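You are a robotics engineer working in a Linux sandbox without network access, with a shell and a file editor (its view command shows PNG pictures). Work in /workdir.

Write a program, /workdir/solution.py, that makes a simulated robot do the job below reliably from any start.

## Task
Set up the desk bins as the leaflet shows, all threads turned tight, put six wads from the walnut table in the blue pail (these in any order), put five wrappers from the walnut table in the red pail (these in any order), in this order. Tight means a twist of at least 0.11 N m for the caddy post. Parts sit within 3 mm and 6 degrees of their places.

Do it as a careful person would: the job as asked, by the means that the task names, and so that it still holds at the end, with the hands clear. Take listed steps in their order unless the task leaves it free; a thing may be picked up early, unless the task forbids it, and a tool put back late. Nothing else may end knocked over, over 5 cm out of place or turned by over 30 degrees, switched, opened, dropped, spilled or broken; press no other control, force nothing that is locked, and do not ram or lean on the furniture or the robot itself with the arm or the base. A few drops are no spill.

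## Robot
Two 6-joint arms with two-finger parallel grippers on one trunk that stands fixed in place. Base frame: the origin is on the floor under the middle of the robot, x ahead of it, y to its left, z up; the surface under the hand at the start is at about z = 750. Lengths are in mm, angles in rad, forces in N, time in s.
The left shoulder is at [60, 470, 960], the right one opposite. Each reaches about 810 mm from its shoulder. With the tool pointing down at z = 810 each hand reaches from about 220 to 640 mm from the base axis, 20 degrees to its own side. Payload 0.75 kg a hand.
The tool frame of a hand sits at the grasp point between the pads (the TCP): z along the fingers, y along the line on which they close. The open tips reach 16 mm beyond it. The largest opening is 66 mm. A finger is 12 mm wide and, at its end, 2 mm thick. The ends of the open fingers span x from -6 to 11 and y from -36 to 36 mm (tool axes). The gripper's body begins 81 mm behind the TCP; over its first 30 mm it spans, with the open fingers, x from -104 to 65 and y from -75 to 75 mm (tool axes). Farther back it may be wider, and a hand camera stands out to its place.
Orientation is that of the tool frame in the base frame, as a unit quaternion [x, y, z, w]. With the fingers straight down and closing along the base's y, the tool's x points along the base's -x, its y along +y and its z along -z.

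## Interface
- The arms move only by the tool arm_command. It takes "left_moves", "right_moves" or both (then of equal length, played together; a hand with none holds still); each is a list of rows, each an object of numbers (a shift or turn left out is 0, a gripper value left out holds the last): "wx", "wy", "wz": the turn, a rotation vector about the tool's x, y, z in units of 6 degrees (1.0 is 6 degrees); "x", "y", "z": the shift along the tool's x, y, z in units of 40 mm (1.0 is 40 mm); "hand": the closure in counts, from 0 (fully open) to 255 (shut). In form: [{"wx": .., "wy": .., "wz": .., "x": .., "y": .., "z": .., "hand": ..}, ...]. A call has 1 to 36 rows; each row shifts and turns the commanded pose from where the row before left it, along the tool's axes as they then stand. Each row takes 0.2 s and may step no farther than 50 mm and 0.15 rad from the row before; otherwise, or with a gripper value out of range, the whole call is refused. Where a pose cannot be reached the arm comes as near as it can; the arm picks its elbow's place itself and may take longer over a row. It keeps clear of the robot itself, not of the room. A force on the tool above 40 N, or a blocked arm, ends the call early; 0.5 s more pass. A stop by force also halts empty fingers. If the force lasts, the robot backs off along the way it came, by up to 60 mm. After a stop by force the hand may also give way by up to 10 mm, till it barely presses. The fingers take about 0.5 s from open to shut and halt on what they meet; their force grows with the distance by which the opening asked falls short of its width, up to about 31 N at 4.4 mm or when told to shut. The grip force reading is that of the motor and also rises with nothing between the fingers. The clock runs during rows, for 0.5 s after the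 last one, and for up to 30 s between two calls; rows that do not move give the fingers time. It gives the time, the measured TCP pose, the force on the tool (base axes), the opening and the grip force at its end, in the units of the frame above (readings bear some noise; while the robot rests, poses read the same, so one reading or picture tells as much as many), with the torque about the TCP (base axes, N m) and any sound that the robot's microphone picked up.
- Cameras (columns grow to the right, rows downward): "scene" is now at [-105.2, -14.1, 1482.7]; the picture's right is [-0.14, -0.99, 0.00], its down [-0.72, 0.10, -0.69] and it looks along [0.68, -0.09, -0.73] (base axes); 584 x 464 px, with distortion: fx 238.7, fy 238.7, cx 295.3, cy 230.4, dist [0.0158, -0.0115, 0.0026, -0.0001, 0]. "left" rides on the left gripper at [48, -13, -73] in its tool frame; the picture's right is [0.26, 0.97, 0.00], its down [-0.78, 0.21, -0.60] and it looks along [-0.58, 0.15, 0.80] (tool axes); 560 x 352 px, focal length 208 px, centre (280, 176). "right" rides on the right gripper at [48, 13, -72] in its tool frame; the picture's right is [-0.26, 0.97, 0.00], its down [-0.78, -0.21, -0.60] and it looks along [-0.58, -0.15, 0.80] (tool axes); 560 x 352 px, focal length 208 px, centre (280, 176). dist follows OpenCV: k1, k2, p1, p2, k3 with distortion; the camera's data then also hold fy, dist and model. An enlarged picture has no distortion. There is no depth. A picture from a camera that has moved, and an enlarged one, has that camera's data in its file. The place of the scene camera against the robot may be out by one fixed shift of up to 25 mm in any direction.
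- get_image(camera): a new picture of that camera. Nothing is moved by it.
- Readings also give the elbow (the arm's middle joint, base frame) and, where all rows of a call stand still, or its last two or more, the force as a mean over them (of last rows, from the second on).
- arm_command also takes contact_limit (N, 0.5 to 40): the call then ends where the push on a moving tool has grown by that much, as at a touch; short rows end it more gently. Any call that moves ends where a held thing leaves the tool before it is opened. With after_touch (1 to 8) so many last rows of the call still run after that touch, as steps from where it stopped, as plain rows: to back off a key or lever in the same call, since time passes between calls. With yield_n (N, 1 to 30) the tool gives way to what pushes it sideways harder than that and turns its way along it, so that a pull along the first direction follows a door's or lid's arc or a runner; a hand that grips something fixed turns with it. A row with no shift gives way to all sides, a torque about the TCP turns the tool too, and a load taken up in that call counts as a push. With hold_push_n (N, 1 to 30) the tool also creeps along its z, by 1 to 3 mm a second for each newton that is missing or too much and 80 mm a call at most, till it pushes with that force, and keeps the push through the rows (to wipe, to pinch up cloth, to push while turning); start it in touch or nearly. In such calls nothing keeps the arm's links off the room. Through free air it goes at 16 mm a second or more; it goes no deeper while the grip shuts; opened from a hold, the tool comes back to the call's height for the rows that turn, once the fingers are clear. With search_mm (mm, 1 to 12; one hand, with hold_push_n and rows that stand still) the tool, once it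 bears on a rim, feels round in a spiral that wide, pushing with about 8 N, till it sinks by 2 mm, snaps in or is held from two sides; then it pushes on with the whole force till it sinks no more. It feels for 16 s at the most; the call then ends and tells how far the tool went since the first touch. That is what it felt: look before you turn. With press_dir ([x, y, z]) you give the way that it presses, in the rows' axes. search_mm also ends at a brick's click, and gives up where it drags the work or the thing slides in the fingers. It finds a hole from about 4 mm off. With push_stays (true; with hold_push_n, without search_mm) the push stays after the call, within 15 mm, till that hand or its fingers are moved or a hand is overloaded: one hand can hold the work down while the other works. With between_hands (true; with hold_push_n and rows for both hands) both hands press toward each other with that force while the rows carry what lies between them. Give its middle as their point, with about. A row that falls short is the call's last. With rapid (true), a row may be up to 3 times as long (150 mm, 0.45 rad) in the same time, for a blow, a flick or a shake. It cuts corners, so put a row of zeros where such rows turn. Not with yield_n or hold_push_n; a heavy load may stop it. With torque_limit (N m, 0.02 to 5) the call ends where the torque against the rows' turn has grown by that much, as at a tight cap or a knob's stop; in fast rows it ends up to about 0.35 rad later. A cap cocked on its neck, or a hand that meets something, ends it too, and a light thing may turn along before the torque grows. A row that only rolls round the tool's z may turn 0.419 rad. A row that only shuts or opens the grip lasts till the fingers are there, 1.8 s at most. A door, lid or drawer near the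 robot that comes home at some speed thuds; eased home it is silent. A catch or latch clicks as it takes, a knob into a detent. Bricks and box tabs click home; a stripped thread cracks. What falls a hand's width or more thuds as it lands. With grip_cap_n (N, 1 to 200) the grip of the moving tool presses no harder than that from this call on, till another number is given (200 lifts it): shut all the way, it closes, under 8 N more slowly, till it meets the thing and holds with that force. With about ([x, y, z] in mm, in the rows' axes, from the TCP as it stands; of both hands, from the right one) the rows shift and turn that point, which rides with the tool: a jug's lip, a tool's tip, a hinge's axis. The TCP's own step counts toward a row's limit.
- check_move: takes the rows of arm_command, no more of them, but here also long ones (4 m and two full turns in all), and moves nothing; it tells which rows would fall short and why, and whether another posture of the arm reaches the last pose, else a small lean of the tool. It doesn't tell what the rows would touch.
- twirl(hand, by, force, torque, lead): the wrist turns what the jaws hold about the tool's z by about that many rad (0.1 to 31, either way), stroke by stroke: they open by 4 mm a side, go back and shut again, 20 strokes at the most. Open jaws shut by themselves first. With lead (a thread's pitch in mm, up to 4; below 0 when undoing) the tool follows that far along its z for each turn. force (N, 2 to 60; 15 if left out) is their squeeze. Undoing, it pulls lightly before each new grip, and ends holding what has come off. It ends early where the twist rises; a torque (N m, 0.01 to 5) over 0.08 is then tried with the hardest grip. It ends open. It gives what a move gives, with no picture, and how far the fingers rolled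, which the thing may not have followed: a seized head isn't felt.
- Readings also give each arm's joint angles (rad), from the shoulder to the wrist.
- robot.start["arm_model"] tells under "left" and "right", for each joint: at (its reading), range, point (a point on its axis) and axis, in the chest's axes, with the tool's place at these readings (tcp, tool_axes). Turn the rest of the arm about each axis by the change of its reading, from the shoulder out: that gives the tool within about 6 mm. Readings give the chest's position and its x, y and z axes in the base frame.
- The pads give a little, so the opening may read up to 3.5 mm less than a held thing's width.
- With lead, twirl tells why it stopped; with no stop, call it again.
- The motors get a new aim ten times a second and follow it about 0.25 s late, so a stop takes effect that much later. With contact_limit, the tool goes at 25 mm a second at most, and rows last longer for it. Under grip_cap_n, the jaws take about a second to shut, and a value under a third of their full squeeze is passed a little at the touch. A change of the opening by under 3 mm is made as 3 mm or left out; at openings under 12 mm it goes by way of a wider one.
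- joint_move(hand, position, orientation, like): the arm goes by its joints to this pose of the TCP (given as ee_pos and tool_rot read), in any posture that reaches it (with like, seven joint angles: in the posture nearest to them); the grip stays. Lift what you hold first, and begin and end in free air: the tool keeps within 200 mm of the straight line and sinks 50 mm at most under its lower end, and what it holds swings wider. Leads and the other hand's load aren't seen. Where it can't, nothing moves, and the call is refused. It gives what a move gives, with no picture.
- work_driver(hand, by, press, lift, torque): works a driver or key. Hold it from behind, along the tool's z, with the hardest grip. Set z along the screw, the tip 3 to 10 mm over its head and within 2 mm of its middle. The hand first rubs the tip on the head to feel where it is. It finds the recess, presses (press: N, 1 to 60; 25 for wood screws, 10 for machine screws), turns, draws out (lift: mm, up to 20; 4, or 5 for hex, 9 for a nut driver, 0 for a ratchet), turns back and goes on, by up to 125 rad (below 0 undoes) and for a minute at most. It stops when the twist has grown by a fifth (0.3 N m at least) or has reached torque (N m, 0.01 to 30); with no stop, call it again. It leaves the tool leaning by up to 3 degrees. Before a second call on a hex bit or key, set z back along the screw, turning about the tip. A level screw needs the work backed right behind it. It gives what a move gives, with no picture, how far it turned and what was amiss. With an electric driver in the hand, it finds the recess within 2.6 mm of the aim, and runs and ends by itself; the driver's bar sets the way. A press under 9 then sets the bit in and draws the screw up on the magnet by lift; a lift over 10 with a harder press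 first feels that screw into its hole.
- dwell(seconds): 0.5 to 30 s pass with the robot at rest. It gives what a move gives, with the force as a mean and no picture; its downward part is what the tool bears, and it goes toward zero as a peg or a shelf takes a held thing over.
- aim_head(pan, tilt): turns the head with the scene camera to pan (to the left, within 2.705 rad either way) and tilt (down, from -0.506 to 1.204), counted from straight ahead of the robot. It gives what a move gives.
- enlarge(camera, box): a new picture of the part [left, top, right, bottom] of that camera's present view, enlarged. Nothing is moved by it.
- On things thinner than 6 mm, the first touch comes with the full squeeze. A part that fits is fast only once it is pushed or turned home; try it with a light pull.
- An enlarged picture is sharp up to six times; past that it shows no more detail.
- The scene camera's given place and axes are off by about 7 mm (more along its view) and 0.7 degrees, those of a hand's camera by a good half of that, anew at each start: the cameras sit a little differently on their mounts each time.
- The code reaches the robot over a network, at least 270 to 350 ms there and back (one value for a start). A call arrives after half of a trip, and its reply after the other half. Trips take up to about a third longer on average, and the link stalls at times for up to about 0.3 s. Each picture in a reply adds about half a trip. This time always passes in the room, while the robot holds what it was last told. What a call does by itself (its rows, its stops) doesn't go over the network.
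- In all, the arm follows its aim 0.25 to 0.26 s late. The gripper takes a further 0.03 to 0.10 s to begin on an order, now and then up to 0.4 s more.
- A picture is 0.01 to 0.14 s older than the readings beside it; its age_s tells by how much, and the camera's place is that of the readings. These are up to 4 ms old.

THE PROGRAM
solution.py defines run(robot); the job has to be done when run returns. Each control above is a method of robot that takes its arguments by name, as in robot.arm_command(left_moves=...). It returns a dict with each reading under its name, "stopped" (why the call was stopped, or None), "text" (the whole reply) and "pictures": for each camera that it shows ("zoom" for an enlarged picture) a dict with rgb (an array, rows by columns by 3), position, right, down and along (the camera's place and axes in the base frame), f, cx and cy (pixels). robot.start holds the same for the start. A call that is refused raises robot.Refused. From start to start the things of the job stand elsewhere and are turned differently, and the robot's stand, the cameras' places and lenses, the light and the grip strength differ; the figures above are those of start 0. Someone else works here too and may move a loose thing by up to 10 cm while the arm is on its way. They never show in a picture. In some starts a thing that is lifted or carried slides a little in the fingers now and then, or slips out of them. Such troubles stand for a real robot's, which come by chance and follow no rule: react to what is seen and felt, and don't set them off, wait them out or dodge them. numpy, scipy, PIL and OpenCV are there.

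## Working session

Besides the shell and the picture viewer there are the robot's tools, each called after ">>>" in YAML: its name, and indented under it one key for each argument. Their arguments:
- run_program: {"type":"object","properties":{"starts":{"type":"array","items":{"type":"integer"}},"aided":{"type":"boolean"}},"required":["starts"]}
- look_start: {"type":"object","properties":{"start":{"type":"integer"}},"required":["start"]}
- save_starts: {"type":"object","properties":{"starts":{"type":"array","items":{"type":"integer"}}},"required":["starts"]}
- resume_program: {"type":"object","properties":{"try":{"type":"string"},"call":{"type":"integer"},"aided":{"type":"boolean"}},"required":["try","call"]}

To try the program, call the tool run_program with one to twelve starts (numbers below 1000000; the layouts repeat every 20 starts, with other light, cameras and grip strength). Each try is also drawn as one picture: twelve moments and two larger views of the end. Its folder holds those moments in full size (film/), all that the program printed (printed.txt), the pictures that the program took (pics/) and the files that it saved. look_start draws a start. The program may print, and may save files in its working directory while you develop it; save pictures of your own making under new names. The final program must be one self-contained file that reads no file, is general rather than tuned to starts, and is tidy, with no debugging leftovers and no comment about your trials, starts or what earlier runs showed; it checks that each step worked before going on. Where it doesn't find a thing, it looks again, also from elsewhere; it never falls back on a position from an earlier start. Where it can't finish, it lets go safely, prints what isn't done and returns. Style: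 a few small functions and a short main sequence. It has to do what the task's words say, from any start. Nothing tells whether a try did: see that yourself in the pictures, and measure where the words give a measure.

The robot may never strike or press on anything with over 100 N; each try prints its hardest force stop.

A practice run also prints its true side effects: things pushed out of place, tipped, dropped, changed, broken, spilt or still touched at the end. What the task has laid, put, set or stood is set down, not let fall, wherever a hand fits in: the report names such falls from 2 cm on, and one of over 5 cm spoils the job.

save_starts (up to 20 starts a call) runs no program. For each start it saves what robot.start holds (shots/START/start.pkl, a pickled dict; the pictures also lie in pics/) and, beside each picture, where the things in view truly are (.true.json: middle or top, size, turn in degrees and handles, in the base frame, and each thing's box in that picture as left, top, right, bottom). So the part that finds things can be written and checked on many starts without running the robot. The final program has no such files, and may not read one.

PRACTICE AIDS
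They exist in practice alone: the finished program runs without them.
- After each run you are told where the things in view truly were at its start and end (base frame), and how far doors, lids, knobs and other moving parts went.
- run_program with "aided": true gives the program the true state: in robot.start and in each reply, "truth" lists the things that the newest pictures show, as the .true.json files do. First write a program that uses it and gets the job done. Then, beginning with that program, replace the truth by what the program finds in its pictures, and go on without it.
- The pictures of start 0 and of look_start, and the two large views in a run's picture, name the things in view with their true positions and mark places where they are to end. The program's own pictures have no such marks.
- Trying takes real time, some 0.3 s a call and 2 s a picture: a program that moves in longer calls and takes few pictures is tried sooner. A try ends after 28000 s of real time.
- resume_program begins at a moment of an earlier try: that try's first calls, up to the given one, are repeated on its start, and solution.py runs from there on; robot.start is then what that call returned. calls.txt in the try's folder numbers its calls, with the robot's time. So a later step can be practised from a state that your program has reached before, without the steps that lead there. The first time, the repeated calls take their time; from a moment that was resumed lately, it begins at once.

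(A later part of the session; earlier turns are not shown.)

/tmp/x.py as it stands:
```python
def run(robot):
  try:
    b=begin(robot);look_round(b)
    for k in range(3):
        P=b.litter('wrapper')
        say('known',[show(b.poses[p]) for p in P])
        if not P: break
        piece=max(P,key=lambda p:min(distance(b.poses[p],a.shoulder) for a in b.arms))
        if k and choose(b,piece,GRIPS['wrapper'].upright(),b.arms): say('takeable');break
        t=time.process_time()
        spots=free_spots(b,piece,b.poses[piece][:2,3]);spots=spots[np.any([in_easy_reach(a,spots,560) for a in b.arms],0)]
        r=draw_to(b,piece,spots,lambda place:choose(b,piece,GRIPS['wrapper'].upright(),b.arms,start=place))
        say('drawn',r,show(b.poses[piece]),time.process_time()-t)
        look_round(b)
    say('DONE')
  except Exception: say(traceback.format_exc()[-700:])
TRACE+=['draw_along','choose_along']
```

```bash
cd /workdir && cat src/72_raking* src/75_caddy* src/80_steps*
```

```text
# ---------------------------------------------------------------- raking litter that the fingers cannot take

RAKE_OPENING, RAKE_LIFT = 18.0, slide(z=30)


def raking_poses(bench, arm, track):
    """Tool poses that lead both fingertips abreast along a track, leaning as far as the reach demands; or None."""
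    lean = np.interp(distance(track, arm.shoulder), (570, 690, 740), (0, 32 * DEG, 52 * DEG))
    tips = slide(*track[:, :2, 3].T, TABLE + 2) @ spin(Z, arm.bearing(track)) @ DOWN @ spin(Y, -lean)
    tools = tips @ spin(Z, ALL_ROUND[:, None]) @ slide(z=-16)
    angles = arm.angles_for(np.stack([tools, RAKE_LIFT @ tools @ slide(z=-35)], 2))
    free = leeway(angles).min((1, 2)) * (abs(np.diff(angles, axis=1)).max((1, 2, 3)) < 0.8)
    gaps = Room(bench.kit(), bench.leaflet).clearance(arm, angles, RAKE_OPENING, enough=10).reshape(len(tools), -1).min(1)
    askew = abs(tools[:, 0, :3, Y] @ unit((track[-1] - track[0])[:3, 3])) + 2 * abs(tools[:, 0, Z, Y])
    merit = np.where((free > 0) & (gaps > 4) & (askew < 0.7), 1 + gaps / 20 + np.minimum(free, 0.3) - askew, 0)
    return tools[merit.argmax()] if merit.any() else None


def rake(bench, arm, piece, tools):
    """Sets the fingertips down behind a piece of litter and draws it along with them."""
    start = bench.poses[piece]
    if approach(bench, arm, piece, inverse(start) @ RAKE_LIFT @ tools[0] @ slide(z=STAND_OFF - 35)):
        tools = slide(*(bench.poses[piece] - start)[:2, 3]) @ tools
        arm.grip(RAKE_OPENING)
        arm.go(RAKE_LIFT @ tools[0])
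        arm.go(tools[0], 8, contact_limit=15)
        arm.follow(arm.angles_for(tools[1:], LOWEST[2]), 12, push=1)
        arm.go(RAKE_LIFT @ tools[-1])
        look_round(bench)


def rake_free(bench, piece):
    """Rakes a piece of litter to the nearest spot where it can be taken; gives False if there is no way."""
    start, kit = bench.poses[piece], Room(bench.kit(), bench.leaflet)
    spots = free_spots(bench, piece, start[:2, 3] + bench.vary(15, 2))
    spots = spots[in_easy_reach(bench.left, spots, 560) | in_easy_reach(bench.right, spots, 560)]
    tracks = (between(start, on_table(*spot, yaw_of(start)), 6) for spot in spots[::3])
    clear = (track for track in tracks if stays_clear(kit, track, circle(piece.radius, 10, count=12)))
    for track in itertools.islice(clear, 40):
        back = unit((track[0] - track[-1])[:3, 3])
        behind = slide(*back * (np.linalg.norm(back @ start[:3, :3] * piece.corners.max(0)) + 5)) @ track
        for arm in sorted(bench.arms, key=lambda arm: distance(arm.shoulder, start)):
            tools = raking_poses(bench, arm, behind)
            if tools is not None and choose(bench, piece, grips_of(piece), bench.arms, start=track[-1]):
                rake(bench, arm, piece, tools)
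                return True
    return False


# ---------------------------------------------------------------- bringing the caddy within reach of both arms

WORK_X, WORK_YAW, TURNING_X = 346.0, -90 * DEG, 400.0
BY_BOTH_WELLS = Grips(from_above(slide(0, WELL_Y, 28) @ spin(Z, np.pi / 2), LEANS[2:-2]), 66, (50, 60))
BY_ONE_WALL = Grips(resting(from_above(slide([[-WELL_X], [WELL_X]], WELL_Y) @ all_round(54.5, 0)) @ MID_PAD, 0, PLATE + 5), 26, (2.5, 10))
BY_ONE_WALL.costs += np.linalg.norm(BY_ONE_WALL.poses[:, :2, 3], axis=1) / 40
FOOTPRINT = box_points((-150, 150), (-74, 74), (10, 25))


def workplace(bench):
    """The caddy's place: as far to the right of the middle as the right hand needs to stand upright over the post."""
    places = on_table(WORK_X, np.arange(0, -61, -5), WORK_YAW)
    elbow = bench.right.angles_for(places @ SEATS[POST] @ GRIPS['post'].upright().poses[0] @ slide(z=-HEADROOM))[:, 2]
    return places[np.argmax(np.minimum(elbow, 0.62))]


def turn_to_go(pose):
    return wrap(WORK_YAW - yaw_of(pose))


def caddy_lane(pose, goal):
    """The outline of the ground that the caddy will cross, and that the hands need beside it."""
    areas = [apply(pose, FOOTPRINT * [1.1, 1, 1]), apply(goal, FOOTPRINT * [1.25, 1.2, 1])]
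    if abs(turn_to_go(pose)) > 35 * DEG:
        areas.append(circle(180, 0, TURNING_X))
    return cv2.convexHull(np.vstack(areas)[:, :2].astype(np.float32))[:, 0]


def clear_lane(bench):
    """Moves the small things out of the caddy's way, each to the side of the arm that will need it."""
    lane = caddy_lane(bench.poses[CADDY], workplace(bench))
    behind = bench.poses[CADDY][0, 3] + 40
    for _ in range(20):
        in_way = [part for part, pose in bench.poses.items() if part is not CADDY and part is not RACK and not part.sunk
                  and depth_in(lane, pose[None, :2, 3])[0] > -min(part.radius, 30) and pose[0, 3] < behind]
        if not in_way:
            return
        if not (any(move_aside(bench, part, lane, wanted) for wanted in (True, False) for part in in_way)
                or any(rake_free(bench, part) for part in in_way if part not in LOOSE)):
            raise Trouble(f"the {in_way[0].name} is in the caddy's way")


def move_aside(bench, part, lane, to_its_side):
    arm = bench.arm_for(part)
    spots = free_spots(bench, part, np.array([330, 330 * arm.sign]) if to_its_side else bench.poses[part][:2, 3], lane)
    return shift_to(bench, part, spots[in_easy_reach(arm, spots)] if to_its_side else spots, lambda place: True)


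def next_stages(pose, goal):
    """Where the caddy might go next and by which grips, the best first."""
    x, y, yaw, turn = pose[0, 3], pose[1, 3], yaw_of(pose), turn_to_go(pose)
    if abs(turn) < 35 * DEG:
        yield goal, BY_BOTH_WELLS
        if x < TURNING_X + 40:
            yield goal, BY_ONE_WALL
    else:
        for grips, share in itertools.product((BY_BOTH_WELLS, BY_ONE_WALL), (1, 0.5)):
            if x < TURNING_X + 40:
                yield on_table(TURNING_X, 0, yaw + share * np.clip(turn, -100 * DEG, 100 * DEG)), grips
        yield on_table(TURNING_X, 0, yaw), BY_BOTH_WELLS
    for grips, step, share in itertools.product((BY_BOTH_WELLS, BY_ONE_WALL), (130, 70), (1, 0.4)):
        if x > TURNING_X + 20:
            yield on_table(max(x - step, TURNING_X), y * share, yaw), grips
    yield on_table(x + 15, y + np.sign(y) * 40, yaw), BY_ONE_WALL


def drag_once(bench):
    others = bench.room({CADDY: None})
    for goal, grips in next_stages(bench.poses[CADDY], workplace(bench)):
        if stays_clear(others, between(bench.poses[CADDY], goal), FOOTPRINT) and lead_to(bench, CADDY, grips, goal):
            return bench.place_caddy(bench.poses[CADDY])
    raise Trouble('there is no way to draw the caddy nearer')


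def fetch_caddy(bench, slack):
    for _ in range(8):
        look_round(bench)
        if (abs(change_between(bench.poses[CADDY], workplace(bench))) < slack * np.array([7, 12, 1, 1, 1, 5 * DEG])).all():
            return
        clear_lane(bench)
        drag_once(bench)
    raise Trouble('the caddy does not come to its place')


# ---------------------------------------------------------------- the leaflet's steps

SEARCH = np.array([(0, 0), (-1.3, 0), (1.3, 0), (0, -1.5), (0, 1.5), (0, 0)])
STROKE, TIP = 2.85, 8 * DEG
PAIL_IN_WELL = replace(GRIPS['pail'].upright(), widths=(0.3, 16))
TIGHT, AMPLY_TIGHT = 0.16, 0.24  # N m; both leave room for the error of the reading


def seat(bench, part):
    return bench.poses[CADDY] @ SEATS[part]


def any_way_round(place):
    return place @ spin(Z, ALL_ROUND[::2])


def height_above(arm, place):
    """How far the highest point of the load's foot is above its place."""
    off = change_between(place, arm.pose @ arm.load_pose)
    return off[Z] + arm.load.radius * np.hypot(*off[3:5])


def see_past_load(bench, arm, part):
    """A part's pose as both cameras show it past the loaded hand."""
    guess, shape = bench.poses[part], bench.shape(part)
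    views = arm.look(apply(guess, shape.corners)), bench.look(apply(guess, shape.corners))
    for view in views:
        view.hidden |= cv2.dilate(view.silhouette(arm.load, arm.pose @ arm.load_pose), disc(7))
    pose, share = fit([(view, shape) for view in views], guess, ON_TABLE)
    if share < 0.45:
        raise Trouble(f'the {part.name} is no longer where it was')
    return pose


def check_caddy(bench, arm):
    """Looks where the caddy is; gives how it has moved."""
    before = bench.poses[CADDY]
    bench.place_caddy(see_past_load(bench, arm, CADDY))
    return bench.poses[CADDY] @ inverse(before)


def clear_of_knob(bench, place):
    return slide(*0.15 * (place - seat(bench, POST))[:2, 3]) @ place


def lift_off(bench, arm, place, above):
    arm.go(holding(arm, place, above), 6)
    arm.go(holding(arm, clear_of_knob(bench, place), above + 10), 6)


def measure_up(bench, arm, place, above):
    """Brings the load over its place on the caddy and measures both; gives that place as it is now seen."""
    park(bench)
    travel(bench, arm, arm.angles_for(holding(arm, clear_of_knob(bench, place), above)))
    locate_load(bench, arm)
    place = check_caddy(bench, arm) @ place
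    for pail, ring in RING_OF.items():
        if arm.load is ring:  # a pail has play in its well
            place = slide(*(see_past_load(bench, arm, pail) - place)[:2, 3]) @ place
    return place


def push_down(arm, place, above, force):
    """Lowers the load to so far above its place and then bears on it."""
    arm.go(holding(arm, place, above), 4)
    arm.follow([arm.angles_for(holding(arm, place, above))], 5, push=force)


def is_down(bench, arm, place, height):
    """Tells whether the load is over its place and less than so far above it; all but the post may have swivelled in the fingers."""
    if arm.load is not POST:
        locate_load(bench, arm, hidden_foot(arm.load))
    return height_above(arm, place) < height and distance(arm.pose @ arm.load_pose, place) < 6


def put_in(bench, arm, place, mouth):
    """Brings the load past the mouth of its seat, which is so far above its place; it tries round about if it bears on the rim.

    Gives the place where it has gone in.
    """
    for shift in SEARCH:
        place = measure_up(bench, arm, place, mouth + 16)
        aim = slide(*shift + bench.vary(0.5, 2)) @ place
        arm.go(holding(arm, aim, mouth + 6))
        arm.settle(holding(arm, aim, mouth + 6))
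        push_down(arm, aim, mouth - 5.5, 2)
        if is_down(bench, arm, aim, mouth - 1.5):
            return aim
        lift_off(bench, arm, aim, mouth + 6)
    raise Trouble(f'the {arm.load.name} does not go into its place')


def hook_in(bench, arm, place, mouth):
    """Puts the load in with its near end first, as a tipped edge finds a slot; then draws it to the slot's end and levels it."""
    to_hand = unit(inverse(arm.load_pose)[:3, 3] * [1, 1, 0])
    tipped = nudged(slide(z=arm.load.radius * TIP), np.r_[0, 0, 0, TIP * np.cross([0, 0, 1], to_hand)])
    entry, drawn = slide(*-3.9 * to_hand) @ tipped, slide(*2.5 * to_hand)
    place = put_in(bench, arm, place @ entry, mouth) @ inverse(entry)
    arm.go(holding(arm, place @ drawn @ tipped, mouth - 6), 3)
    arm.go(holding(arm, place @ drawn, mouth - 6), 3)
    return place


def snap_home(arm, tool):
    """Bears down from this pose ever harder; tells whether a snap was heard."""
    for force in (12, 18, 24, 30, 35):
        if arm.snapped or arm.follow([arm.angles_for(tool)], 5, push=force):
            break
    arm.relax()
    return arm.snapped


def let_go(bench, arm):
    bench.mounted.add(arm.load)
    release(bench, arm, grips_of(arm.load).opening)


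def mount(bench, part, put):
    """Puts a part in its seat, and looks whether it has stayed there."""
    if part not in bench.mounted:
        put(bench, part)
    look_round(bench)
    place = seat(bench, part)
    pose, share = fit([(bench.look(apply(place, part.corners)), bench.shape(part))], place, ON_TABLE)
    if share < 0.35 or distance(pose, place) > 7:
        bench.mounted.remove(part)
        raise Trouble(f'the {part.name} has not stayed in its seat')


def stand_in(bench, arm, places, mouth, enter=put_in):
    """Puts the load in its seat and lets go once it is seen to be down."""
    place = enter(bench, arm, best_place(bench, arm, places), mouth)
    push_down(arm, place, 1, 0)
    if not is_down(bench, arm, place, 9):
        lift_off(bench, arm, place, mouth + 8)
        raise Trouble(f'the {arm.load.name} does not go all the way down')
    let_go(bench, arm)


def shift_grip(arm):
    arm.relax()
    arm.grip(36)
    arm.roll(-STROKE, 0.4)
    if arm.grip(0) < GRIPS['post'].widths[0]:
        arm.load = None
        arm.back_out(66)
        raise Trouble('the fingers have lost the post')


def tighten(arm, friction):
    """Turns on in small steps while it bears down, so that the caddy stays; gives the highest twist that has lasted."""
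    arm.go(slide(z=-1) @ arm.pose, 4, push=8)
    twists, lasting = [0, 0, 0], 0
    while len(twists) < 23 and lasting < AMPLY_TIGHT:
        arm.roll(arm.aim[5] + 0.04, 0.04)
        twists.append(arm.twist - friction)
        lasting = max(lasting, np.mean(twists[-4:]))
    arm.relax()
    return lasting


def screw_tight(arm):
    """Turns the load clockwise, stroke by stroke, till the twist is well above that of the wrist's own friction."""
    friction = []
    for _ in range(20):
        arm.go(slide(z=-1) @ arm.pose, 4, push=4)  # lest the thread lift the caddy and take it along
        if not arm.roll(STROKE, 0.3, torque_limit=0.06):
            friction.append(arm.twist)
        else:
            if arm.angles[5] > STROKE - 1.3:
                shift_grip(arm)
            if tighten(arm, max(np.median(friction or 0.08), 0)) > TIGHT:
                return
        if arm.angles[5] > STROKE - 0.5:
            shift_grip(arm)
    raise Trouble('the post does not come tight')


def arm_to_mount(bench, part):
    """The arm that holds the part, or is nearer to its seat, or to the part itself where that hardly differs."""
    return min(bench.arms, key=lambda arm: -1 if arm.load is part else distance(arm.shoulder, seat(bench, part))
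               + 0.15 * distance(arm.shoulder, bench.poses.get(part, seat(bench, part))))


def screw_post(bench):
    arm, grips = bench.right, GRIPS['post'].upright()
    if POST not in bench.mounted:
        pick_for(bench, POST, grips, arm, any_way_round(seat(bench, POST)))
        places = seat(bench, POST) @ spin(Z, np.arange(0, 360, 5) * DEG)
        place = put_in(bench, arm, places[abs(arm.angles_for(holding(arm, places))[:, 5] + STROKE - 0.2).argmin()], 19)
        push_down(arm, place, 6, 3)
        bench.mounted.add(POST)
    elif arm.load is not POST:
        choice = choose(bench, POST, grips, [arm])
        if not (choice and close_in(bench, arm, POST, grips, choice[1])):
            raise Trouble('the post cannot be taken again')
    screw_tight(arm)
    let_go(bench, arm)


def snap_knob(bench, knob):
    arm, places = arm_to_mount(bench, knob), any_way_round(seat(bench, knob))
    pick_for(bench, knob, GRIPS['knob'], arm, places)
    arm.snapped = False
    place = put_in(bench, arm, best_place(bench, arm, places), 12)
    if not snap_home(arm, holding(arm, place)):
        lift_off(bench, arm, place, 15)
        raise Trouble('the knob does not snap home')
    let_go(bench, arm)


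def sight_owl(bench, pail):
    """Measures a pail's pose with its yaw; an owl that does not show is taken to be on the far side."""
    view = bench.look(apply(bench.poses[pail], pail.corners))
    pose, share = fit([(view, bench.shape(pail))], bench.poses[pail], ON_TABLE)
    if share < 0.5:
        raise Trouble(f'the {pail.name} is no longer where it was')
    owl = find_owl(view, pose)
    bench.poses[pail] = pose @ spin(Z, np.pi / 2 - yaw_of(pose)) if owl is None else owl
    return owl is not None


def stand_pail(bench, pail):
    arm, grips, places = arm_to_mount(bench, pail), GRIPS['pail'], any_way_round(seat(bench, pail))
    if pail in bench.poses and sight_owl(bench, pail) and choose(bench, pail, grips, [arm], places[:1]):
        places = places[:1]
    pick_for(bench, pail, grips, arm, places)
    stand_in(bench, arm, places, WELL_TOP - PLATE)


def face_front(bench, pail, slack):
    """Turns the pail in its well till its owl looks to the front."""
    for _ in range(8):
        park(bench)
        seen = sight_owl(bench, pail)
        turn = wrap(yaw_of(seat(bench, pail)) - yaw_of(bench.poses[pail])) if seen else 90 * DEG
        if abs(turn) < slack:
            return
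        slack = 2.5 * DEG
        for share in (1, 0.5):
            if lead_to(bench, pail, PAIL_IN_WELL, bench.poses[pail] @ spin(Z, share * turn)):
                break
    raise Trouble(f"the {pail.name}'s owl does not come to the front")


def owls_to_front(bench, slack):
    for pail in (BLUE_PAIL, RED_PAIL):
        face_front(bench, pail, slack)


def lay_ring(bench, ring):
    arm, places = arm_to_mount(bench, ring), any_way_round(seat(bench, ring))
    pick_for(bench, ring, GRIPS['ring'], arm, places)
    stand_in(bench, arm, places, 12)


def press_ring(bench, ring):
    """The open fingers go into the ring as a cone, so that they push it straight down."""
    arm = arm_to_mount(bench, ring)
    tools = seat(bench, ring) @ from_above(all_round(0, -3)[:12], UPRIGHT)
    angles = arm.angles_for(tools)
    gaps = bench.room(dict.fromkeys((ring, BLUE_PAIL, RED_PAIL))).clearance(arm, angles, 66, enough=15)
    tool = tools[np.argmax(gaps / 15 + np.minimum(leeway(angles), 0.3) - 0.05 * abs(angles[:, 5] - arm.angles[5]))]
    arm.grip(66)
    travel(bench, arm, arm.angles_for(tool @ slide(z=-45)))
    examine(bench, arm, ring)
    tool = bench.poses[ring] @ inverse(seat(bench, ring)) @ tool
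    arm.snapped = False
    arm.go(tool, 6)
    snapped = snap_home(arm, tool)
    arm.grip(45)
    arm.go(tool @ slide(z=-50))
    if not snapped:
        raise Trouble(f'the {ring.name} does not snap home')


def slot_sign(bench, sign):
    """The right hand takes it from the rack; the left one puts the blue sign in, as only it has room there."""
    arm, place = bench.left if sign is BLUE_SIGN else bench.right, seat(bench, sign)
    meeting = seat(bench, POST) @ slide(0, -70, 205)
    if arm.load is not sign:
        pick_for(bench, sign, GRIPS['sign'], bench.right, (meeting if arm is bench.left else place)[None])
    if arm.load is not sign:
        hand_over(bench, bench.right, arm, sign_grips(-1), meeting, place)
    stand_in(bench, arm, [place], SLOT_TOP - PLATE, hook_in)
```

```bash
cd /workdir && cat src/85_litter* src/90_main*; cat dev/whole.py dev/rs.sh dev/tr.sh dev/build.py; ls dev
```

```text
# ---------------------------------------------------------------- the litter

DEPTHS = np.arange(-45, 46, 5)
LOOKOUTS = on_table(*np.transpose([(520, 0), (340, 290), (340, -290), (600, 280), (600, -280), (360, 540), (360, -540), (620, 540), (620, -540)]))


def way_into(bench, arm, pail, opening):
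    """The tool's pose in the middle of the pail's mouth, and how deep it can go from there with this opening."""
    mouth = seat(bench, pail) @ slide(z=124)
    lean, roll = block(np.arange(0, 41, 8) * DEG, ALL_ROUND).T
    tools = slide(*mouth[:3, 3]) @ spin(Z, arm.bearing(mouth)) @ DOWN @ spin(Y, -lean) @ spin(Z, roll)
    angles = arm.angles_for(tools[:, None] @ slide(z=DEPTHS))
    gaps = bench.room().clearance(arm, angles, opening, load_points(arm), 8).reshape(len(tools), -1)
    steps = ((leeway(angles) > 0.05) & (gaps > 6)).cumprod(1).sum(1)
    best = np.argmax(steps - 0.5 * abs(angles[:, 0, 5] - arm.angles[5]))
    if DEPTHS[steps[best] - 1] < -15 or not steps[best]:
        raise Trouble(f'the {arm.side} hand does not reach into the {pail.name}')
    return tools[best], DEPTHS[steps[best] - 1]


def put_in_pail(bench, arm, pail):
    """Lowers the load into the pail as far as the fingers have room, and lets go."""
    opening = min(arm.opening + 10, 66)
    mouth, depth = way_into(bench, arm, pail, opening)
    park(bench)
    try:
        travel(bench, arm, arm.angles_for(mouth @ slide(z=DEPTHS[0])))
        mouth = check_caddy(bench, arm) @ mouth
        arm.go(mouth @ slide(z=depth), 10)
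    except Trouble:
        if arm.load or distance(arm.pose, mouth) > 60:
            raise
        return  # what slips out over the pail falls into it
    arm.grip(opening)
    arm.load = None
    arm.go(mouth @ slide(z=-35))
    arm.grip(66)


def look_down_on(bench, place):
    """Seeks litter round a place with the nearer hand's camera."""
    arm = min(bench.arms, key=lambda arm: distance(arm.shoulder, place))
    angles = views_onto(bench, arm, place, 35 * DEG, (300, 380), 40)
    if len(angles):
        park(bench, but=arm)
        travel(bench, arm, angles[distance(arm.true_frames(angles)[-1] @ arm.mount, place).argmin()])
        view, span = arm.look(apply(place, circle(170, 0))), np.array([-190, 190])
        bench.note_litter(TableMap(view, place[0, 3] + span, place[1, 3] + span, bench.kit(), whole_table=True))


def take_nearest(bench, name, grips, arms):
    """Goes for the nearest piece of this kind that the first of the arms can take, or else the second; gives False if there is none."""
    for arm in arms:
        for piece in sorted(bench.litter(name), key=lambda piece: distance(bench.poses[piece], arm.shoulder)):
            choice = choose(bench, piece, grips, [arm])
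            if choice:
                take(bench, arm, piece, grips, choice[1])
                return True
    return False


def tackle(bench, name, pail):
    """Takes a known piece of this kind, or rakes one to where it can be taken; gives False if there is none."""
    arms = bench.arms if pail is BLUE_PAIL else bench.arms[::-1]
    return (take_nearest(bench, name, GRIPS[name], arms)
            or bench.failures % 3 < 2 and any(rake_free(bench, piece) for piece in bench.litter(name))
            or take_nearest(bench, name, ASLANT, arms))


def seek(bench, name, pail, lookouts):
    """Looks for a piece to tackle: with the scene camera, and then with the hands' cameras from the lookouts."""
    look_round(bench)
    for lookout in lookouts:
        if tackle(bench, name, pail):
            return True
        look_down_on(bench, lookout)
    return tackle(bench, name, pail)


def loaded_arm(bench):
    return next((arm for arm in bench.arms if arm.load), None)


def bin_piece(bench, name, pail):
    for _ in range(5):
        if loaded_arm(bench):
            return put_in_pail(bench, loaded_arm(bench), pail)
        if not (tackle(bench, name, pail) or seek(bench, name, pail, LOOKOUTS)):
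            raise Trouble(f'no further {name} is to be had')
    raise Trouble(f'the {name} could not be taken')


def bin_strays(bench, name, pail):
    """Looks the table over, also behind the bins, for pieces of this kind that have not stayed in the pail."""
    for _ in range(8):
        if loaded_arm(bench):
            put_in_pail(bench, loaded_arm(bench), pail)
        elif not seek(bench, name, pail, LOOKOUTS[:1]):
            return
    raise Trouble(f'a {name} is still on the table')


# ---------------------------------------------------------------- the job

TRIES = 12


def recover(bench):
    """Feels what the hands still hold, takes them aside and looks at the table anew.

    A part that has failed twice in the same grip is set down, to be taken afresh.
    """
    for arm in bench.arms:
        if arm.load and arm.grip(0) < grips_of(arm.load).widths[0]:
            arm.load = None
        if arm.load not in (None, CADDY, *bench.mounted):
            travel(bench, arm, arm.home)
    look_round(bench)
    for arm in bench.arms:
        if arm.load not in (None, CADDY, *bench.mounted) and not arm.load.sunk and bench.failures % 3 == 2:
            put_aside(bench, arm)


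def attempt(bench, step, *arguments):
    for bench.failures in range(TRIES):
        try:
            if bench.failures and bench.map:
                recover(bench)
            return step(bench, *arguments)
        except (Trouble, bench.robot.Refused) as trouble:
            last = trouble
    raise Trouble(last)


def withdraw(bench):
    """Sets down what the hands still hold and takes them clear."""
    for arm in bench.arms:
        with contextlib.suppress(Trouble, bench.robot.Refused):
            if arm.load is CADDY or arm.load in bench.mounted:
                release(bench, arm, grips_of(arm.load).opening)
            elif arm.load:
                put_aside(bench, arm)
    with contextlib.suppress(Trouble, bench.robot.Refused):
        park(bench)


STEPS = (('find the things', get_ready),
         ('calibrate the arms', calibrate_arms, 4, 60),
         ('bring the caddy within reach', fetch_caddy, 1),
         ('calibrate the arms finely', calibrate_arms, 9, 40),
         ('screw the post tight', screw_post),
         ('set the caddy straight', fetch_caddy, 2),
         ('snap the knob on', mount, KNOB, snap_knob),
         ('put the blue pail in', mount, BLUE_PAIL, stand_pail),
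         ('put the red pail in', mount, RED_PAIL, stand_pail),
         ('turn the owls to the front', owls_to_front, 2.5 * DEG),
         ('lay the yellow ring on', mount, YELLOW_RING, lay_ring),
         ('snap the yellow ring home', press_ring, YELLOW_RING),
         ('lay the green ring on', mount, GREEN_RING, lay_ring),
         ('snap the green ring home', press_ring, GREEN_RING),
         ('check the owls', owls_to_front, 3.5 * DEG),
         ('put the red sign in', mount, RED_SIGN, slot_sign),
         ('put the blue sign in', mount, BLUE_SIGN, slot_sign),
         ('check the owls again', owls_to_front, 4 * DEG),
         *((f'put wad {k + 1} in the blue pail', bin_piece, 'wad', BLUE_PAIL) for k in range(6)),
         ('check for stray wads', bin_strays, 'wad', BLUE_PAIL),
         *((f'put wrapper {k + 1} in the red pail', bin_piece, 'wrapper', RED_PAIL) for k in range(5)),
         ('check for stray wrappers', bin_strays, 'wrapper', RED_PAIL))


def run(robot):
    bench = Bench(robot)
    for number, (_, step, *arguments) in enumerate(STEPS):
        try:
            attempt(bench, step, *arguments)
        except Trouble as trouble:
            print(f'Stopped, as {trouble}. Not done:', '; '.join(name for name, *_ in STEPS[number:]))
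            break
    withdraw(bench)
def run(robot):
  try:
    b=begin(robot);steps(b,FIRST);park(b);b.look(apply(b.poses[CADDY],b.shape(CADDY).corners));say('DONE')
  except SystemExit: pass
FIRST=0
#!/bin/bash
# rs.sh RUN STATE FIRST [LAST]
sed "s/^FIRST=0/FIRST=$3/; s/steps(b,FIRST)/steps(b,FIRST,${4:-99})/" dev/whole.py > /tmp/x.py; python3 dev/build.py /tmp/x.py runs/$1/state$2.pkl
#!/bin/bash
# tr.sh RUN FROM TO [brief]
awk -F'[][]' -v a=$2 -v b=$3 '$2>=a && $2<=b' /workdir/runs/$1/trace.txt | grep -v "> examine\|= close_in\|= shift_to\|> release\|\]    joint" | if [ -n "$4" ]; then grep -v "settle" | awk '!/arm_c/ || /stopped|out of|sound|click/'; else cat; fi | sed 's/ \+/ /g; s/; the commanded pose.*//' | cut -c1-${W:-210}
#!/usr/bin/env python3
# build.py [experiment.py [runs/NNN_startS/stateK.pkl]]
import sys,glob,base64,zlib,re
s=''.join(open(f).read() for f in sorted(glob.glob('/workdir/src/*.py')))
if len(sys.argv)>1:
    r='None'
    if len(sys.argv)>2:
        r=repr((int(re.findall(r'state(\d+)',sys.argv[2])[0]),base64.b64encode(zlib.compress(open(sys.argv[2],'rb').read())).decode()))
    s+=open('/workdir/dev/tail.py').read()+f'RESUME={r}\n'+open(sys.argv[1]).read()
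open('/workdir/solution.py','w').write(s.rstrip()+'\n');compile(s,'s','exec')
an1.py
an2.py
an3.py
an4.py
base.py
build.py
cal_005_start13.pkl
cal_005_start9.pkl
cams009.pkl
e1.py
e2.py
e3.py
e4.py
e5.py
e6.py
ed.py
fitcaddy.py
fitfinger.py
kin.py
layouts.pkl
lib.py
lit.pkl
m1.py
m2.py
mklay.py
mklit.py
mksight.py
mock.py
mont.py
off.py
ov.py
owl.py
pic.py
rs.sh
sight005.pkl
sight023.pkl
t1.py
t10.py
t11.py
t12.py
t13.py
t14.py
t15.py
t2.py
t3.py
t4.py
t5.py
t6.py
t7.py
t8.py
t9.py
tail.py
tlit.py
tr.sh
vt.py
whole.py
wr.py
x1.py
x2.py
x3.py
x4.py
xlit.py
```

```bash
cd /workdir && cat dev/tail.py; ls runs | tail -30 | tr '\n' ' '
```

```text
# ================================================================ development hooks
import pickle, base64, zlib, time, traceback, functools
np.set_printoptions(suppress=True, linewidth=200, precision=1)
NAMES={'bin caddy':CADDY,'blue pail':BLUE_PAIL,'red pail':RED_PAIL,'caddy post':POST,'carrying knob':KNOB,'yellow pail ring':YELLOW_RING,'green pail ring':GREEN_RING,'blue sign':BLUE_SIGN,'red sign':RED_SIGN,'rack':RACK}
LOGF=open('trace.txt','w')
class Spy:
    def __init__(s,robot,n=0): s.r=robot;s.start=robot.start;s.Refused=robot.Refused;s.n=n;s.last=robot.start;s.truth=None
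    def __getattr__(s,name):
        f=getattr(s.r,name)
        def call(**k):
            s.n+=1
            r=f(**k);s.last=r
            if r.get('truth') and r.get('pictures'): s.truth=r['truth']
            if name not in('enlarge','get_image','check_move'):
                side=k.get('hand') or ('left' if 'left_moves' in k else 'right');rows=k.get(side+'_moves',[])
                o={a:b for a,b in k.items() if a not in('left_moves','right_moves','hand','position','orientation')}
                extra=[l for l in r['text'].split('\n') if not l.startswith(('stops so far','left joints','right joints','left_','right_','time_s','chest','head','truth'))]
                log(f"   {name[:5]} {side[0]} n={len(rows)} {o or ''} p={np.array(r[side+'_ee_pos'])} F={np.array(r[side+'_contact_force'])} w={r[side+'_grip_width']} T={r[side+'_wrist_torque'][2]} t={r['time_s']}",*[e[:260] for e in extra])
            return r
        return call
SPY=None
def log(*a): print(f'[{SPY.n}]',*a,file=LOGF,flush=True)
def say(*a): log('##',*a);print(f'[{SPY.n}]',*a)
def show(x):
    if isinstance(x,Part): return x.name
    if isinstance(x,Arm): return x.side
    if isinstance(x,np.ndarray) and x.shape==(4,4): return f"<{x[:3,3]} y{yaw_of(x)/DEG:.1f} t{min(tilt_of(x),np.pi-tilt_of(x))/DEG:.1f}>"
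    if isinstance(x,np.ndarray): return str(x) if x.size<8 else f'a{x.shape}'
    if isinstance(x,(tuple,list)): return '('+','.join(show(y) for y in x[:4])+')'
    if isinstance(x,(float,np.floating)): return f'{x:.2f}'
    if isinstance(x,(int,str,bool,np.bool_)) or x is None: return str(x)
    return '.'
def traced(f,enter=False):
    @functools.wraps(f)
    def g(*a,**k):
        if enter: log('>',f.__name__,*[show(x) for x in a if not isinstance(x,Bench)])
        t=time.process_time()
        try: r=f(*a,**k)
        except Trouble as e:
            log('!',f.__name__,e);raise
        if not enter or r is not None: log('=',f.__name__,*[show(x) for x in a if not isinstance(x,Bench)],'->',show(r),f'{time.process_time()-t:.1f}s')
        return r
    return g
_fit=fit
DUMP=[p.name for p in (*LOOSE,CADDY)]
def fit(sights,guess,*a,**k):
    pose,share=_fit(sights,guess,*a,**k)
    if isinstance(sights[0][1],Part):
        if sights[0][0].rgb.shape[1]<900:
            log('  fit',sights[0][1].name,show(pose),'d',change_between(guess,pose)/[1,1,1,DEG,DEG,DEG],f'share {share:.2f}')
            if DUMP and sights[0][1].name in DUMP: pickle.dump(([(v.pose,v.f,v.centre,cv2.imencode('.png',v.hidden)[1]) for v,_ in sights],guess,a,k),open(f'fit{SPY.n:04d}.pkl','wb'))
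            for j,(v,part) in enumerate(sights):
                im=(255*(np.clip(v.rgb[:,:,::-1],0,255)/255.)**.7).astype(np.uint8);im[v.hidden>0]//=2
                for c,P,n in outline(v,part,pose):
                    for u in v.project(apply(pose,P)):
                        if np.all(abs(u)<3000): cv2.circle(im,tuple(int(round(q*16)) for q in u),9,(255,255,255),-1,cv2.LINE_AA,4)
                cv2.imwrite(f'fit{SPY.n:04d}_{j}.jpg',im)
    return pose,share
_settle=Arm.settle
def settle(self,pose,*a,**k):
    n=SPY.n;d0=change_between(pose,self.pose)/[1,1,1,DEG,DEG,DEG];r=_settle(self,pose,*a,**k)
    log('  settle',d0,'->',change_between(pose,self.pose)/[1,1,1,DEG,DEG,DEG],SPY.n-n);t=self.trim.copy();_weigh(self);log('  trim',np.round(t[1:3]/DEG,2).tolist(),'obs',np.round(self.trim[1:3]/DEG,2).tolist());self.trim=t;return r
Arm.settle=settle
_weigh=Arm.weigh
def weigh(self):
    t=self.trim.copy();_weigh(self);log('  weigh',np.round(t[1:3]/DEG,2).tolist(),'->',np.round(self.trim[1:3]/DEG,2).tolist())
Arm.weigh=weigh
_isdown=is_down
def is_down(b,arm,place,h):
    r=_isdown(b,arm,place,h);log('  is_down',arm.load.name,r,f'{height_above(arm,place):.1f}<{h:.1f}',change_between(place,arm.pose@arm.load_pose)/[1,1,1,DEG,DEG,DEG],'w',arm.opening);return r
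class Pk(pickle.Pickler):
    def persistent_id(s,o):
        if isinstance(o,Part): return next((('n',k) for k,v in NAMES.items() if v is o),('s',o.name,id(o)))
        if isinstance(o,Spy): return ('r',)
class Up(pickle.Unpickler):
    made={}
    def persistent_load(s,i):
        return NAMES[i[1]] if i[0]=='n' else SPY if i[0]=='r' else s.made.setdefault(i,scrap(i[1]))
def checkpoint(b,tag):
    v=lambda w:dict(f=w.f,cx=w.centre[0]+.5,cy=w.centre[1]+.5,shape=w.rgb.shape,pose=w.pose)
    d={k:x for k,x in vars(b).items() if k not in('left','right','arms','wide','map')}
    d['wide']=v(b.wide);d['arms']=[dict(vars(a),wide=v(a.wide)) for a in b.arms]
    with open(f'state{SPY.n}.pkl','wb') as f: Pk(f).dump(d)
    log('checkpoint',tag,SPY.n)
def restore(blob):
    import io
    d=Up(io.BytesIO(zlib.decompress(base64.b64decode(blob)))).load()
    v=lambda w:View(dict(w,rgb=np.zeros(w['shape'],np.uint8)),w['pose'])
    b=Bench.__new__(Bench);arms=[]
    for x in d.pop('arms'):
        a=Arm.__new__(Arm);a.snapped=False;vars(a).update(x);a.wide=v(a.wide);a.read(SPY.start);arms.append(a)
    vars(b).update(d);b.wide=v(b.wide);b.left,b.right=b.arms=tuple(arms);b.map=None
    if not any(a.load for a in arms) and all(abs(a.home-a.angles).max()<.06 for a in arms): b.survey()
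    return b
def begin(robot):
    global SPY
    SPY=Spy(robot,RESUME[0] if RESUME else 0)
    for n in TRACE:
        if n in globals(): globals()[n]=traced(globals()[n],True)
    return restore(RESUME[1]) if RESUME else Bench(SPY)
TRACE='hook_in lead_to sight_owl put_in screw_tight tighten put_aside calibrate close_in set_down release shift_to pick_for fetch_caddy clear_lane drag_once hand_over examine snap_home put_in_pail way_into rake seek recover look_down_on'.split()

def steps(b,first,last=99):
    for name,f,*a in STEPS[first:last]:
        log('STEP',name);guarded(b,attempt,f,*a);checkpoint(b,name)
_attempt=attempt
def attempt(b,f,*a):
    @functools.wraps(f)
    def g(b,*a):
        try: return f(b,*a)
        except (Trouble,SPY.Refused) as e:
            say('trouble',f.__name__,*map(show,a),':',e);checkpoint(b,'trouble');raise
    return _attempt(b,g,*a)
_recover=recover
def recover(b):
    try: return _recover(b)
    except Trouble as e:
        say('trouble in recover:',e);raise
def guarded(b,f,*a):
    try: return f(b,*a)
    except Exception as e:
        say('FAILED',f.__name__,repr(e) if isinstance(e,Trouble) else traceback.format_exc()[-900:]);checkpoint(b,'failed');raise SystemExit
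057_start46 057_start47 058_start48 058_start49 058_start50 058_start51 058_start52 058_start53 058_start54 058_start55 059_start56 059_start57 059_start58 059_start59 059_start60 059_start61 059_start62 059_start63 060_start62 061_start57 062_start57 063_start57 064_start54 064_start56 064_start57 064_start58 064_start59 064_start60 064_start61 064_start63 
```

```bash
cd /workdir && W=230 dev/tr.sh 064_start57 410 470 | head -120
```

```text
[410] fit red pail <[366.3 -81.4 758. ] y-89.8 t0.0> d [ 1.4 -0.1 0. 0. 0. -0. ] share 0.98
[410] = sight_owl red pail -> True 0.0s
[410] checkpoint turn the owls to the front 410
[410] STEP lay the yellow ring on
[410] > pick_for yellow ring . left a(12, 4, 4)
[410] > close_in left yellow ring . <[-55. 17.1 18. ] y-105.0 t0.0>
[411] arm_c l n=1 p=[ 278.7 520.4 1076.6] F=[-1.1 -0.7 -0.3] w=66.0 T=-0.03 t=731.9
[412] arm_c l n=10 p=[498.9 663.2 838.2] F=[-4.3 -1.4 -0.1] w=66.0 T=0.0 t=734.7
[413] fit yellow ring <[551.1 657.5 750. ] y0.0 t0.0> d [-1.6 -0.1 0. 0. 0. 0. ] share 0.67
[413] = examine left yellow ring -> True 0.0s
[414] arm_c l n=1 p=[501.4 664.4 837.7] F=[ 0.6 -0.5 1. ] w=34.0 T=0.02 t=736.4
[415] arm_c l n=4 p=[497.3 667.6 795. ] F=[-0.2 0.5 2.5] w=34.0 T=-0.01 t=738.0
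[415] settle [-0.6 -1.3 0.3 -0. -0.1 -0.1] -> [-0.6 -1.3 0.3 -0. -0.1 -0.1] 0
[415] trim [0.0, 0.0] obs [0.68, -0.2]
[416] arm_c l n=5 {'contact_limit': 10} p=[499. 668.5 768. ] F=[-1. -1.3 1.8] w=34.0 T=-0.02 t=740.0
[417] arm_c l n=1 {'grip_cap_n': 200} p=[499.7 668.7 767.7] F=[-0.6 0.2 3.2] w=9.0 T=0.0 t=741.3
[418] arm_c l n=5 p=[498.9 668.7 778.6] F=[ 1.2 0.4 -3.3] w=9.0 T=0.04 t=743.1
[419] arm_c l n=30 p=[406.7 132.7 910.8] F=[0.1 0.1 0.8] w=8.8 T=0.02 t=750.1
[421] fit yellow ring <[366.3 91.3 893. ] y-119.3 t0.8> d [ 2.7 -0.9 0.2 -0.6 0.5 0. ] share 0.82
[423] fit caddy <[349.8 0.6 750. ] y-89.7 t0.0> d [-0. -0. 0. 0. 0. 0.] share 0.66
[425] fit blue pail <[362.8 78. 758. ] y-89.7 t0.0> d [-0.7 -2.7 0. -0. 0. -0. ] share 0.63
[426] arm_c l n=2 p=[403.3 117.4 901.8] F=[-1.7 1.8 1.4] w=8.8 T=0.01 t=754.5
[426] settle [ 0.2 -0.5 -0.3 -0.3 -0. 0.1] -> [ 0.2 -0.5 -0.3 -0.3 -0. 0.1] 0
[426] trim [0.0, 0.0] obs [0.61, -0.45]
[427] arm_c l n=5 p=[404.7 118.5 894.1] F=[0.2 0.3 7.2] w=8.8 T=0.05 t=756.3
[428] arm_c l n=1 p=[405. 118.9 894.1] F=[-2.1 2.3 9.5] w=8.8 T=0.01 t=757.4
[430] fit yellow ring <[362.6 77.7 878. ] y-119.7 t0.8> d [-2.3 -1.4 2.6 -0.3 1.3 0. ] share 0.87
[430] is_down yellow ring False 12.9<10.5 [-0.2 -0.3 12. -0.2 0.7 0. ] w 8.8
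[431] arm_c l n=5 p=[404.4 118.7 897.9] F=[ 0.7 -1. -2.4] w=8.8 T=0.01 t=760.2
[432] arm_c l n=5 p=[404. 129.2 908.4] F=[ 4.4 -4.7 -1. ] w=8.8 T=0.03 t=762.0
[434] fit yellow ring <[359.8 87.7 894.4] y-119.8 t1.1> d [-1.9 -1.5 2.3 -0.5 0.7 0. ] share 0.97
[436] fit caddy <[349.9 0.6 750. ] y-89.8 t0.0> d [ 0. -0. 0. 0. 0. -0.] share 0.64
[438] fit blue pail <[363.2 78. 758. ] y-89.8 t0.0> d [-0.3 -2.6 0. -0. 0. 0. ] share 0.69
[439] arm_c l n=2 p=[404.5 117.8 899.8] F=[-2.7 3.1 0. ] w=8.8 T=-0.02 t=766.2
[440] arm_c l n=11 p=[405.7 117.7 897.8] F=[ 1.9 -0.2 -0.6] w=8.8 T=-0.01 t=769.2
[440] settle [-1.4 -0.6 1. 0.3 -0. 0.1] -> [-0.1 -0.7 -1. 0. -0.1 -0.3] 1
[440] trim [-0.07, -0.01] obs [-0.06, -0.07]
[441] arm_c l n=5 p=[410.9 121.1 893.3] F=[ 1.9 0. 11. ] w=8.5 T=-0.05 t=771.1
[442] arm_c l n=3 p=[410.9 122.3 893.1] F=[-1.2 3.5 10.6] w=8.5 T=0.0 t=772.5
[444] fit yellow ring <[367.8 80.3 878.3] y-119.2 t1.4> d [ 0.2 -1.2 0.3 -0.2 -0.7 0. ] share 0.51
[444] fit yellow ring <[367.2 79.9 881.8] y-119.1 t4.3> d [-0.4 -0.9 4.4 -2.2 4.2 0. ] share 0.97
[444] fit yellow ring <[367.2 79.9 881.8] y-119.3 t4.3> d [-2.3 1.1 4.5 6.2 12.8 0. ] share 0.98
[444] fit yellow ring <[367.2 79.9 881.8] y-119.0 t4.3> d [ 1.5 -2.7 3.7 -10.6 -4.3 0. ] share 0.97
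[444] fit yellow ring <[367.2 79.9 881.8] y-119.5 t4.3> d [-4.4 3.1 4. 15.4 22. -0. ] share 0.98
[444] fit yellow ring <[367.2 79.9 881.9] y-118.8 t4.3> d [ 3.4 -4.5 2.3 -19.6 -13.7 0. ] share 0.98
[444] is_down yellow ring False 20.6<10.5 [ 5.3 1.9 15.8 -2.3 3.6 0.2] w 8.5
[445] arm_c l n=5 p=[408.1 121. 896.4] F=[ 5.3 -4. -1.5] w=6.5 T=0.0 t=775.6
[446] arm_c l n=4 p=[405. 132.8 907.3] F=[ 4.7 -5.7 -0.5] w=6.5 T=-0.02 t=777.2
[448] fit yellow ring <[360.6 92.7 897.7] y-119.5 t0.4> d [-1.1 0.8 6. -0.2 0. 0. ] share 0.20
[448] fit yellow ring <[359.5 91.4 916. ] y-118.5 t21.0> d [ -2. 0.4 24. -15.1 14.8 -0. ] share 1.00
[448] fit yellow ring <[363.6 92.5 907.1] y-118.2 t18.0> d [ 0.8 2.8 15.3 -3.2 22.3 0. ] share 0.43
[448] fit yellow ring <[365.2 92.6 904.2] y-118.9 t23.8> d [ 5. 0.4 11.7 -24. 9.5 -0. ] share 0.79
[448] fit yellow ring <[366.5 93.7 905.5] y-116.8 t21.1> d [ 2.4 5.4 13.5 3.7 33.7 0. ] share 0.77
[448] fit yellow ring <[361.2 92.1 907.4] y-119.5 t22.8> d [ 2.4 -1.2 14. -30.6 0.9 0. ] share 0.51
[450] fit caddy <[349.8 0.6 750. ] y-89.7 t0.0> d [-0.1 -0. 0. 0. 0. 0. ] share 0.66
[452] fit blue pail <[364.5 78.3 758. ] y-89.7 t0.0> d [ 1.1 -2.3 -0. 0. 0. 0. ] share 0.76
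[453] arm_c l n=4 p=[410.8 117.6 900.5] F=[-2.9 4.5 -0.8] w=6.5 T=0.01 t=782.1
[454] arm_c l n=11 p=[412.6 116.7 901.5] F=[ 1.1 -1.7 0.4] w=6.5 T=0.01 t=785.1
[454] settle [-1. 1. 0.8 -0.4 0.4 0. ] -> [ 0.8 0.1 1.7 -0.2 0.1 0.2] 1
[454] trim [-0.04, 0.22] obs [-0.1, 0.16]
[455] arm_c l n=6 p=[412.3 118.3 894.2] F=[-0.4 0.9 7.5] w=6.5 T=0.03 t=787.2
[456] arm_c l n=3 p=[412.9 118.1 894. ] F=[-3.3 6.2 12.2] w=6.5 T=-0.04 t=788.6
[458] fit yellow ring <[367.6 79.4 878.7] y-119.9 t0.2> d [ 0.8 -0.7 0.8 -0.3 0.5 0. ] share 0.99
[458] is_down yellow ring False 12.9<10.5 [ 1.8 1.1 12.7 -0.1 0.2 -0.2] w 6.5
[459] arm_c l n=5 p=[411.8 117.7 897.4] F=[ 1.6 -3.3 -2.4] w=6.5 T=0.02 t=791.4
[460] arm_c l n=5 p=[412.1 128.1 906.5] F=[ 3.7 -5.2 -2.6] w=6.5 T=-0.07 t=793.2
[462] fit yellow ring <[366. 89.7 890.9] y-119.8 t0.7> d [-0.3 -0.8 -0.2 0. 0.3 -0. ] share 1.00
[464] fit caddy <[349.7 0.4 750. ] y-89.7 t0.0> d [-0.1 -0.2 0. -0. -0. 0.1] share 0.74
[466] fit blue pail <[364.6 78.4 758. ] y-89.7 t0.0> d [ 1.3 -2. 0. -0. -0. -0. ] share 0.79
[467] arm_c l n=2 p=[408.6 117.1 899.3] F=[-3.3 2.6 -0.4] w=6.5 T=0.01 t=797.5
[468] arm_c l n=11 p=[409.3 116.2 899.4] F=[-0.1 -0.9 -0.6] w=6.5 T=-0.05 t=800.5
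[469] arm_c l n=11 p=[410.8 114.2 900.5] F=[ 0.5 -2.8 -0.8] w=6.5 T=0.01 t=803.5
[469] settle [-2. 2.4 -0.4 0.1 0.2 0. ] -> [ 0.3 -0.4 0.8 -0.1 -0.1 -0.1] 2
[469] trim [0.31, -0.33] obs [0.39, -0.44]
[470] arm_c l n=5 p=[413.5 115.9 896.1] F=[-1.1 1.2 10.7] w=6.5 T=0.06 t=805.3
```

```bash
cd /workdir && cp -r src /tmp/src_064 && cat dev/ed.py && cat dev/x4.py | head -40
```

```text
def sub(f,a,b,n=1):
    import glob
    p,=glob.glob('/workdir/src/'+f+'*');s=open(p).read();assert s.count(a)>=1,(f,a);assert n!=1 or s.count(a)==1,('many',f,a);open(p,'w').write(s.replace(a,b))
def run(robot):
  try:
    b=begin(robot);look_round(b)
    for k in range(3):
        P=b.litter('wrapper')
        say('known',[show(b.poses[p]) for p in P])
        if not P: break
        piece=max(P,key=lambda p:min(distance(b.poses[p],a.shoulder) for a in b.arms))
        if k and choose(b,piece,GRIPS['wrapper'].upright(),b.arms): say('takeable');break
        t=time.process_time()
        spots=free_spots(b,piece,b.poses[piece][:2,3]);spots=spots[np.any([in_easy_reach(a,spots,560) for a in b.arms],0)]
        r=rake_to(b,piece,spots,lambda place:choose(b,piece,GRIPS['wrapper'].upright(),b.arms,start=place))
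        say('drawn',r,show(b.poses[piece]),time.process_time()-t)
        look_round(b)
    say('DONE')
  except Exception: say(traceback.format_exc()[-700:])
TRACE+=['rake']
```

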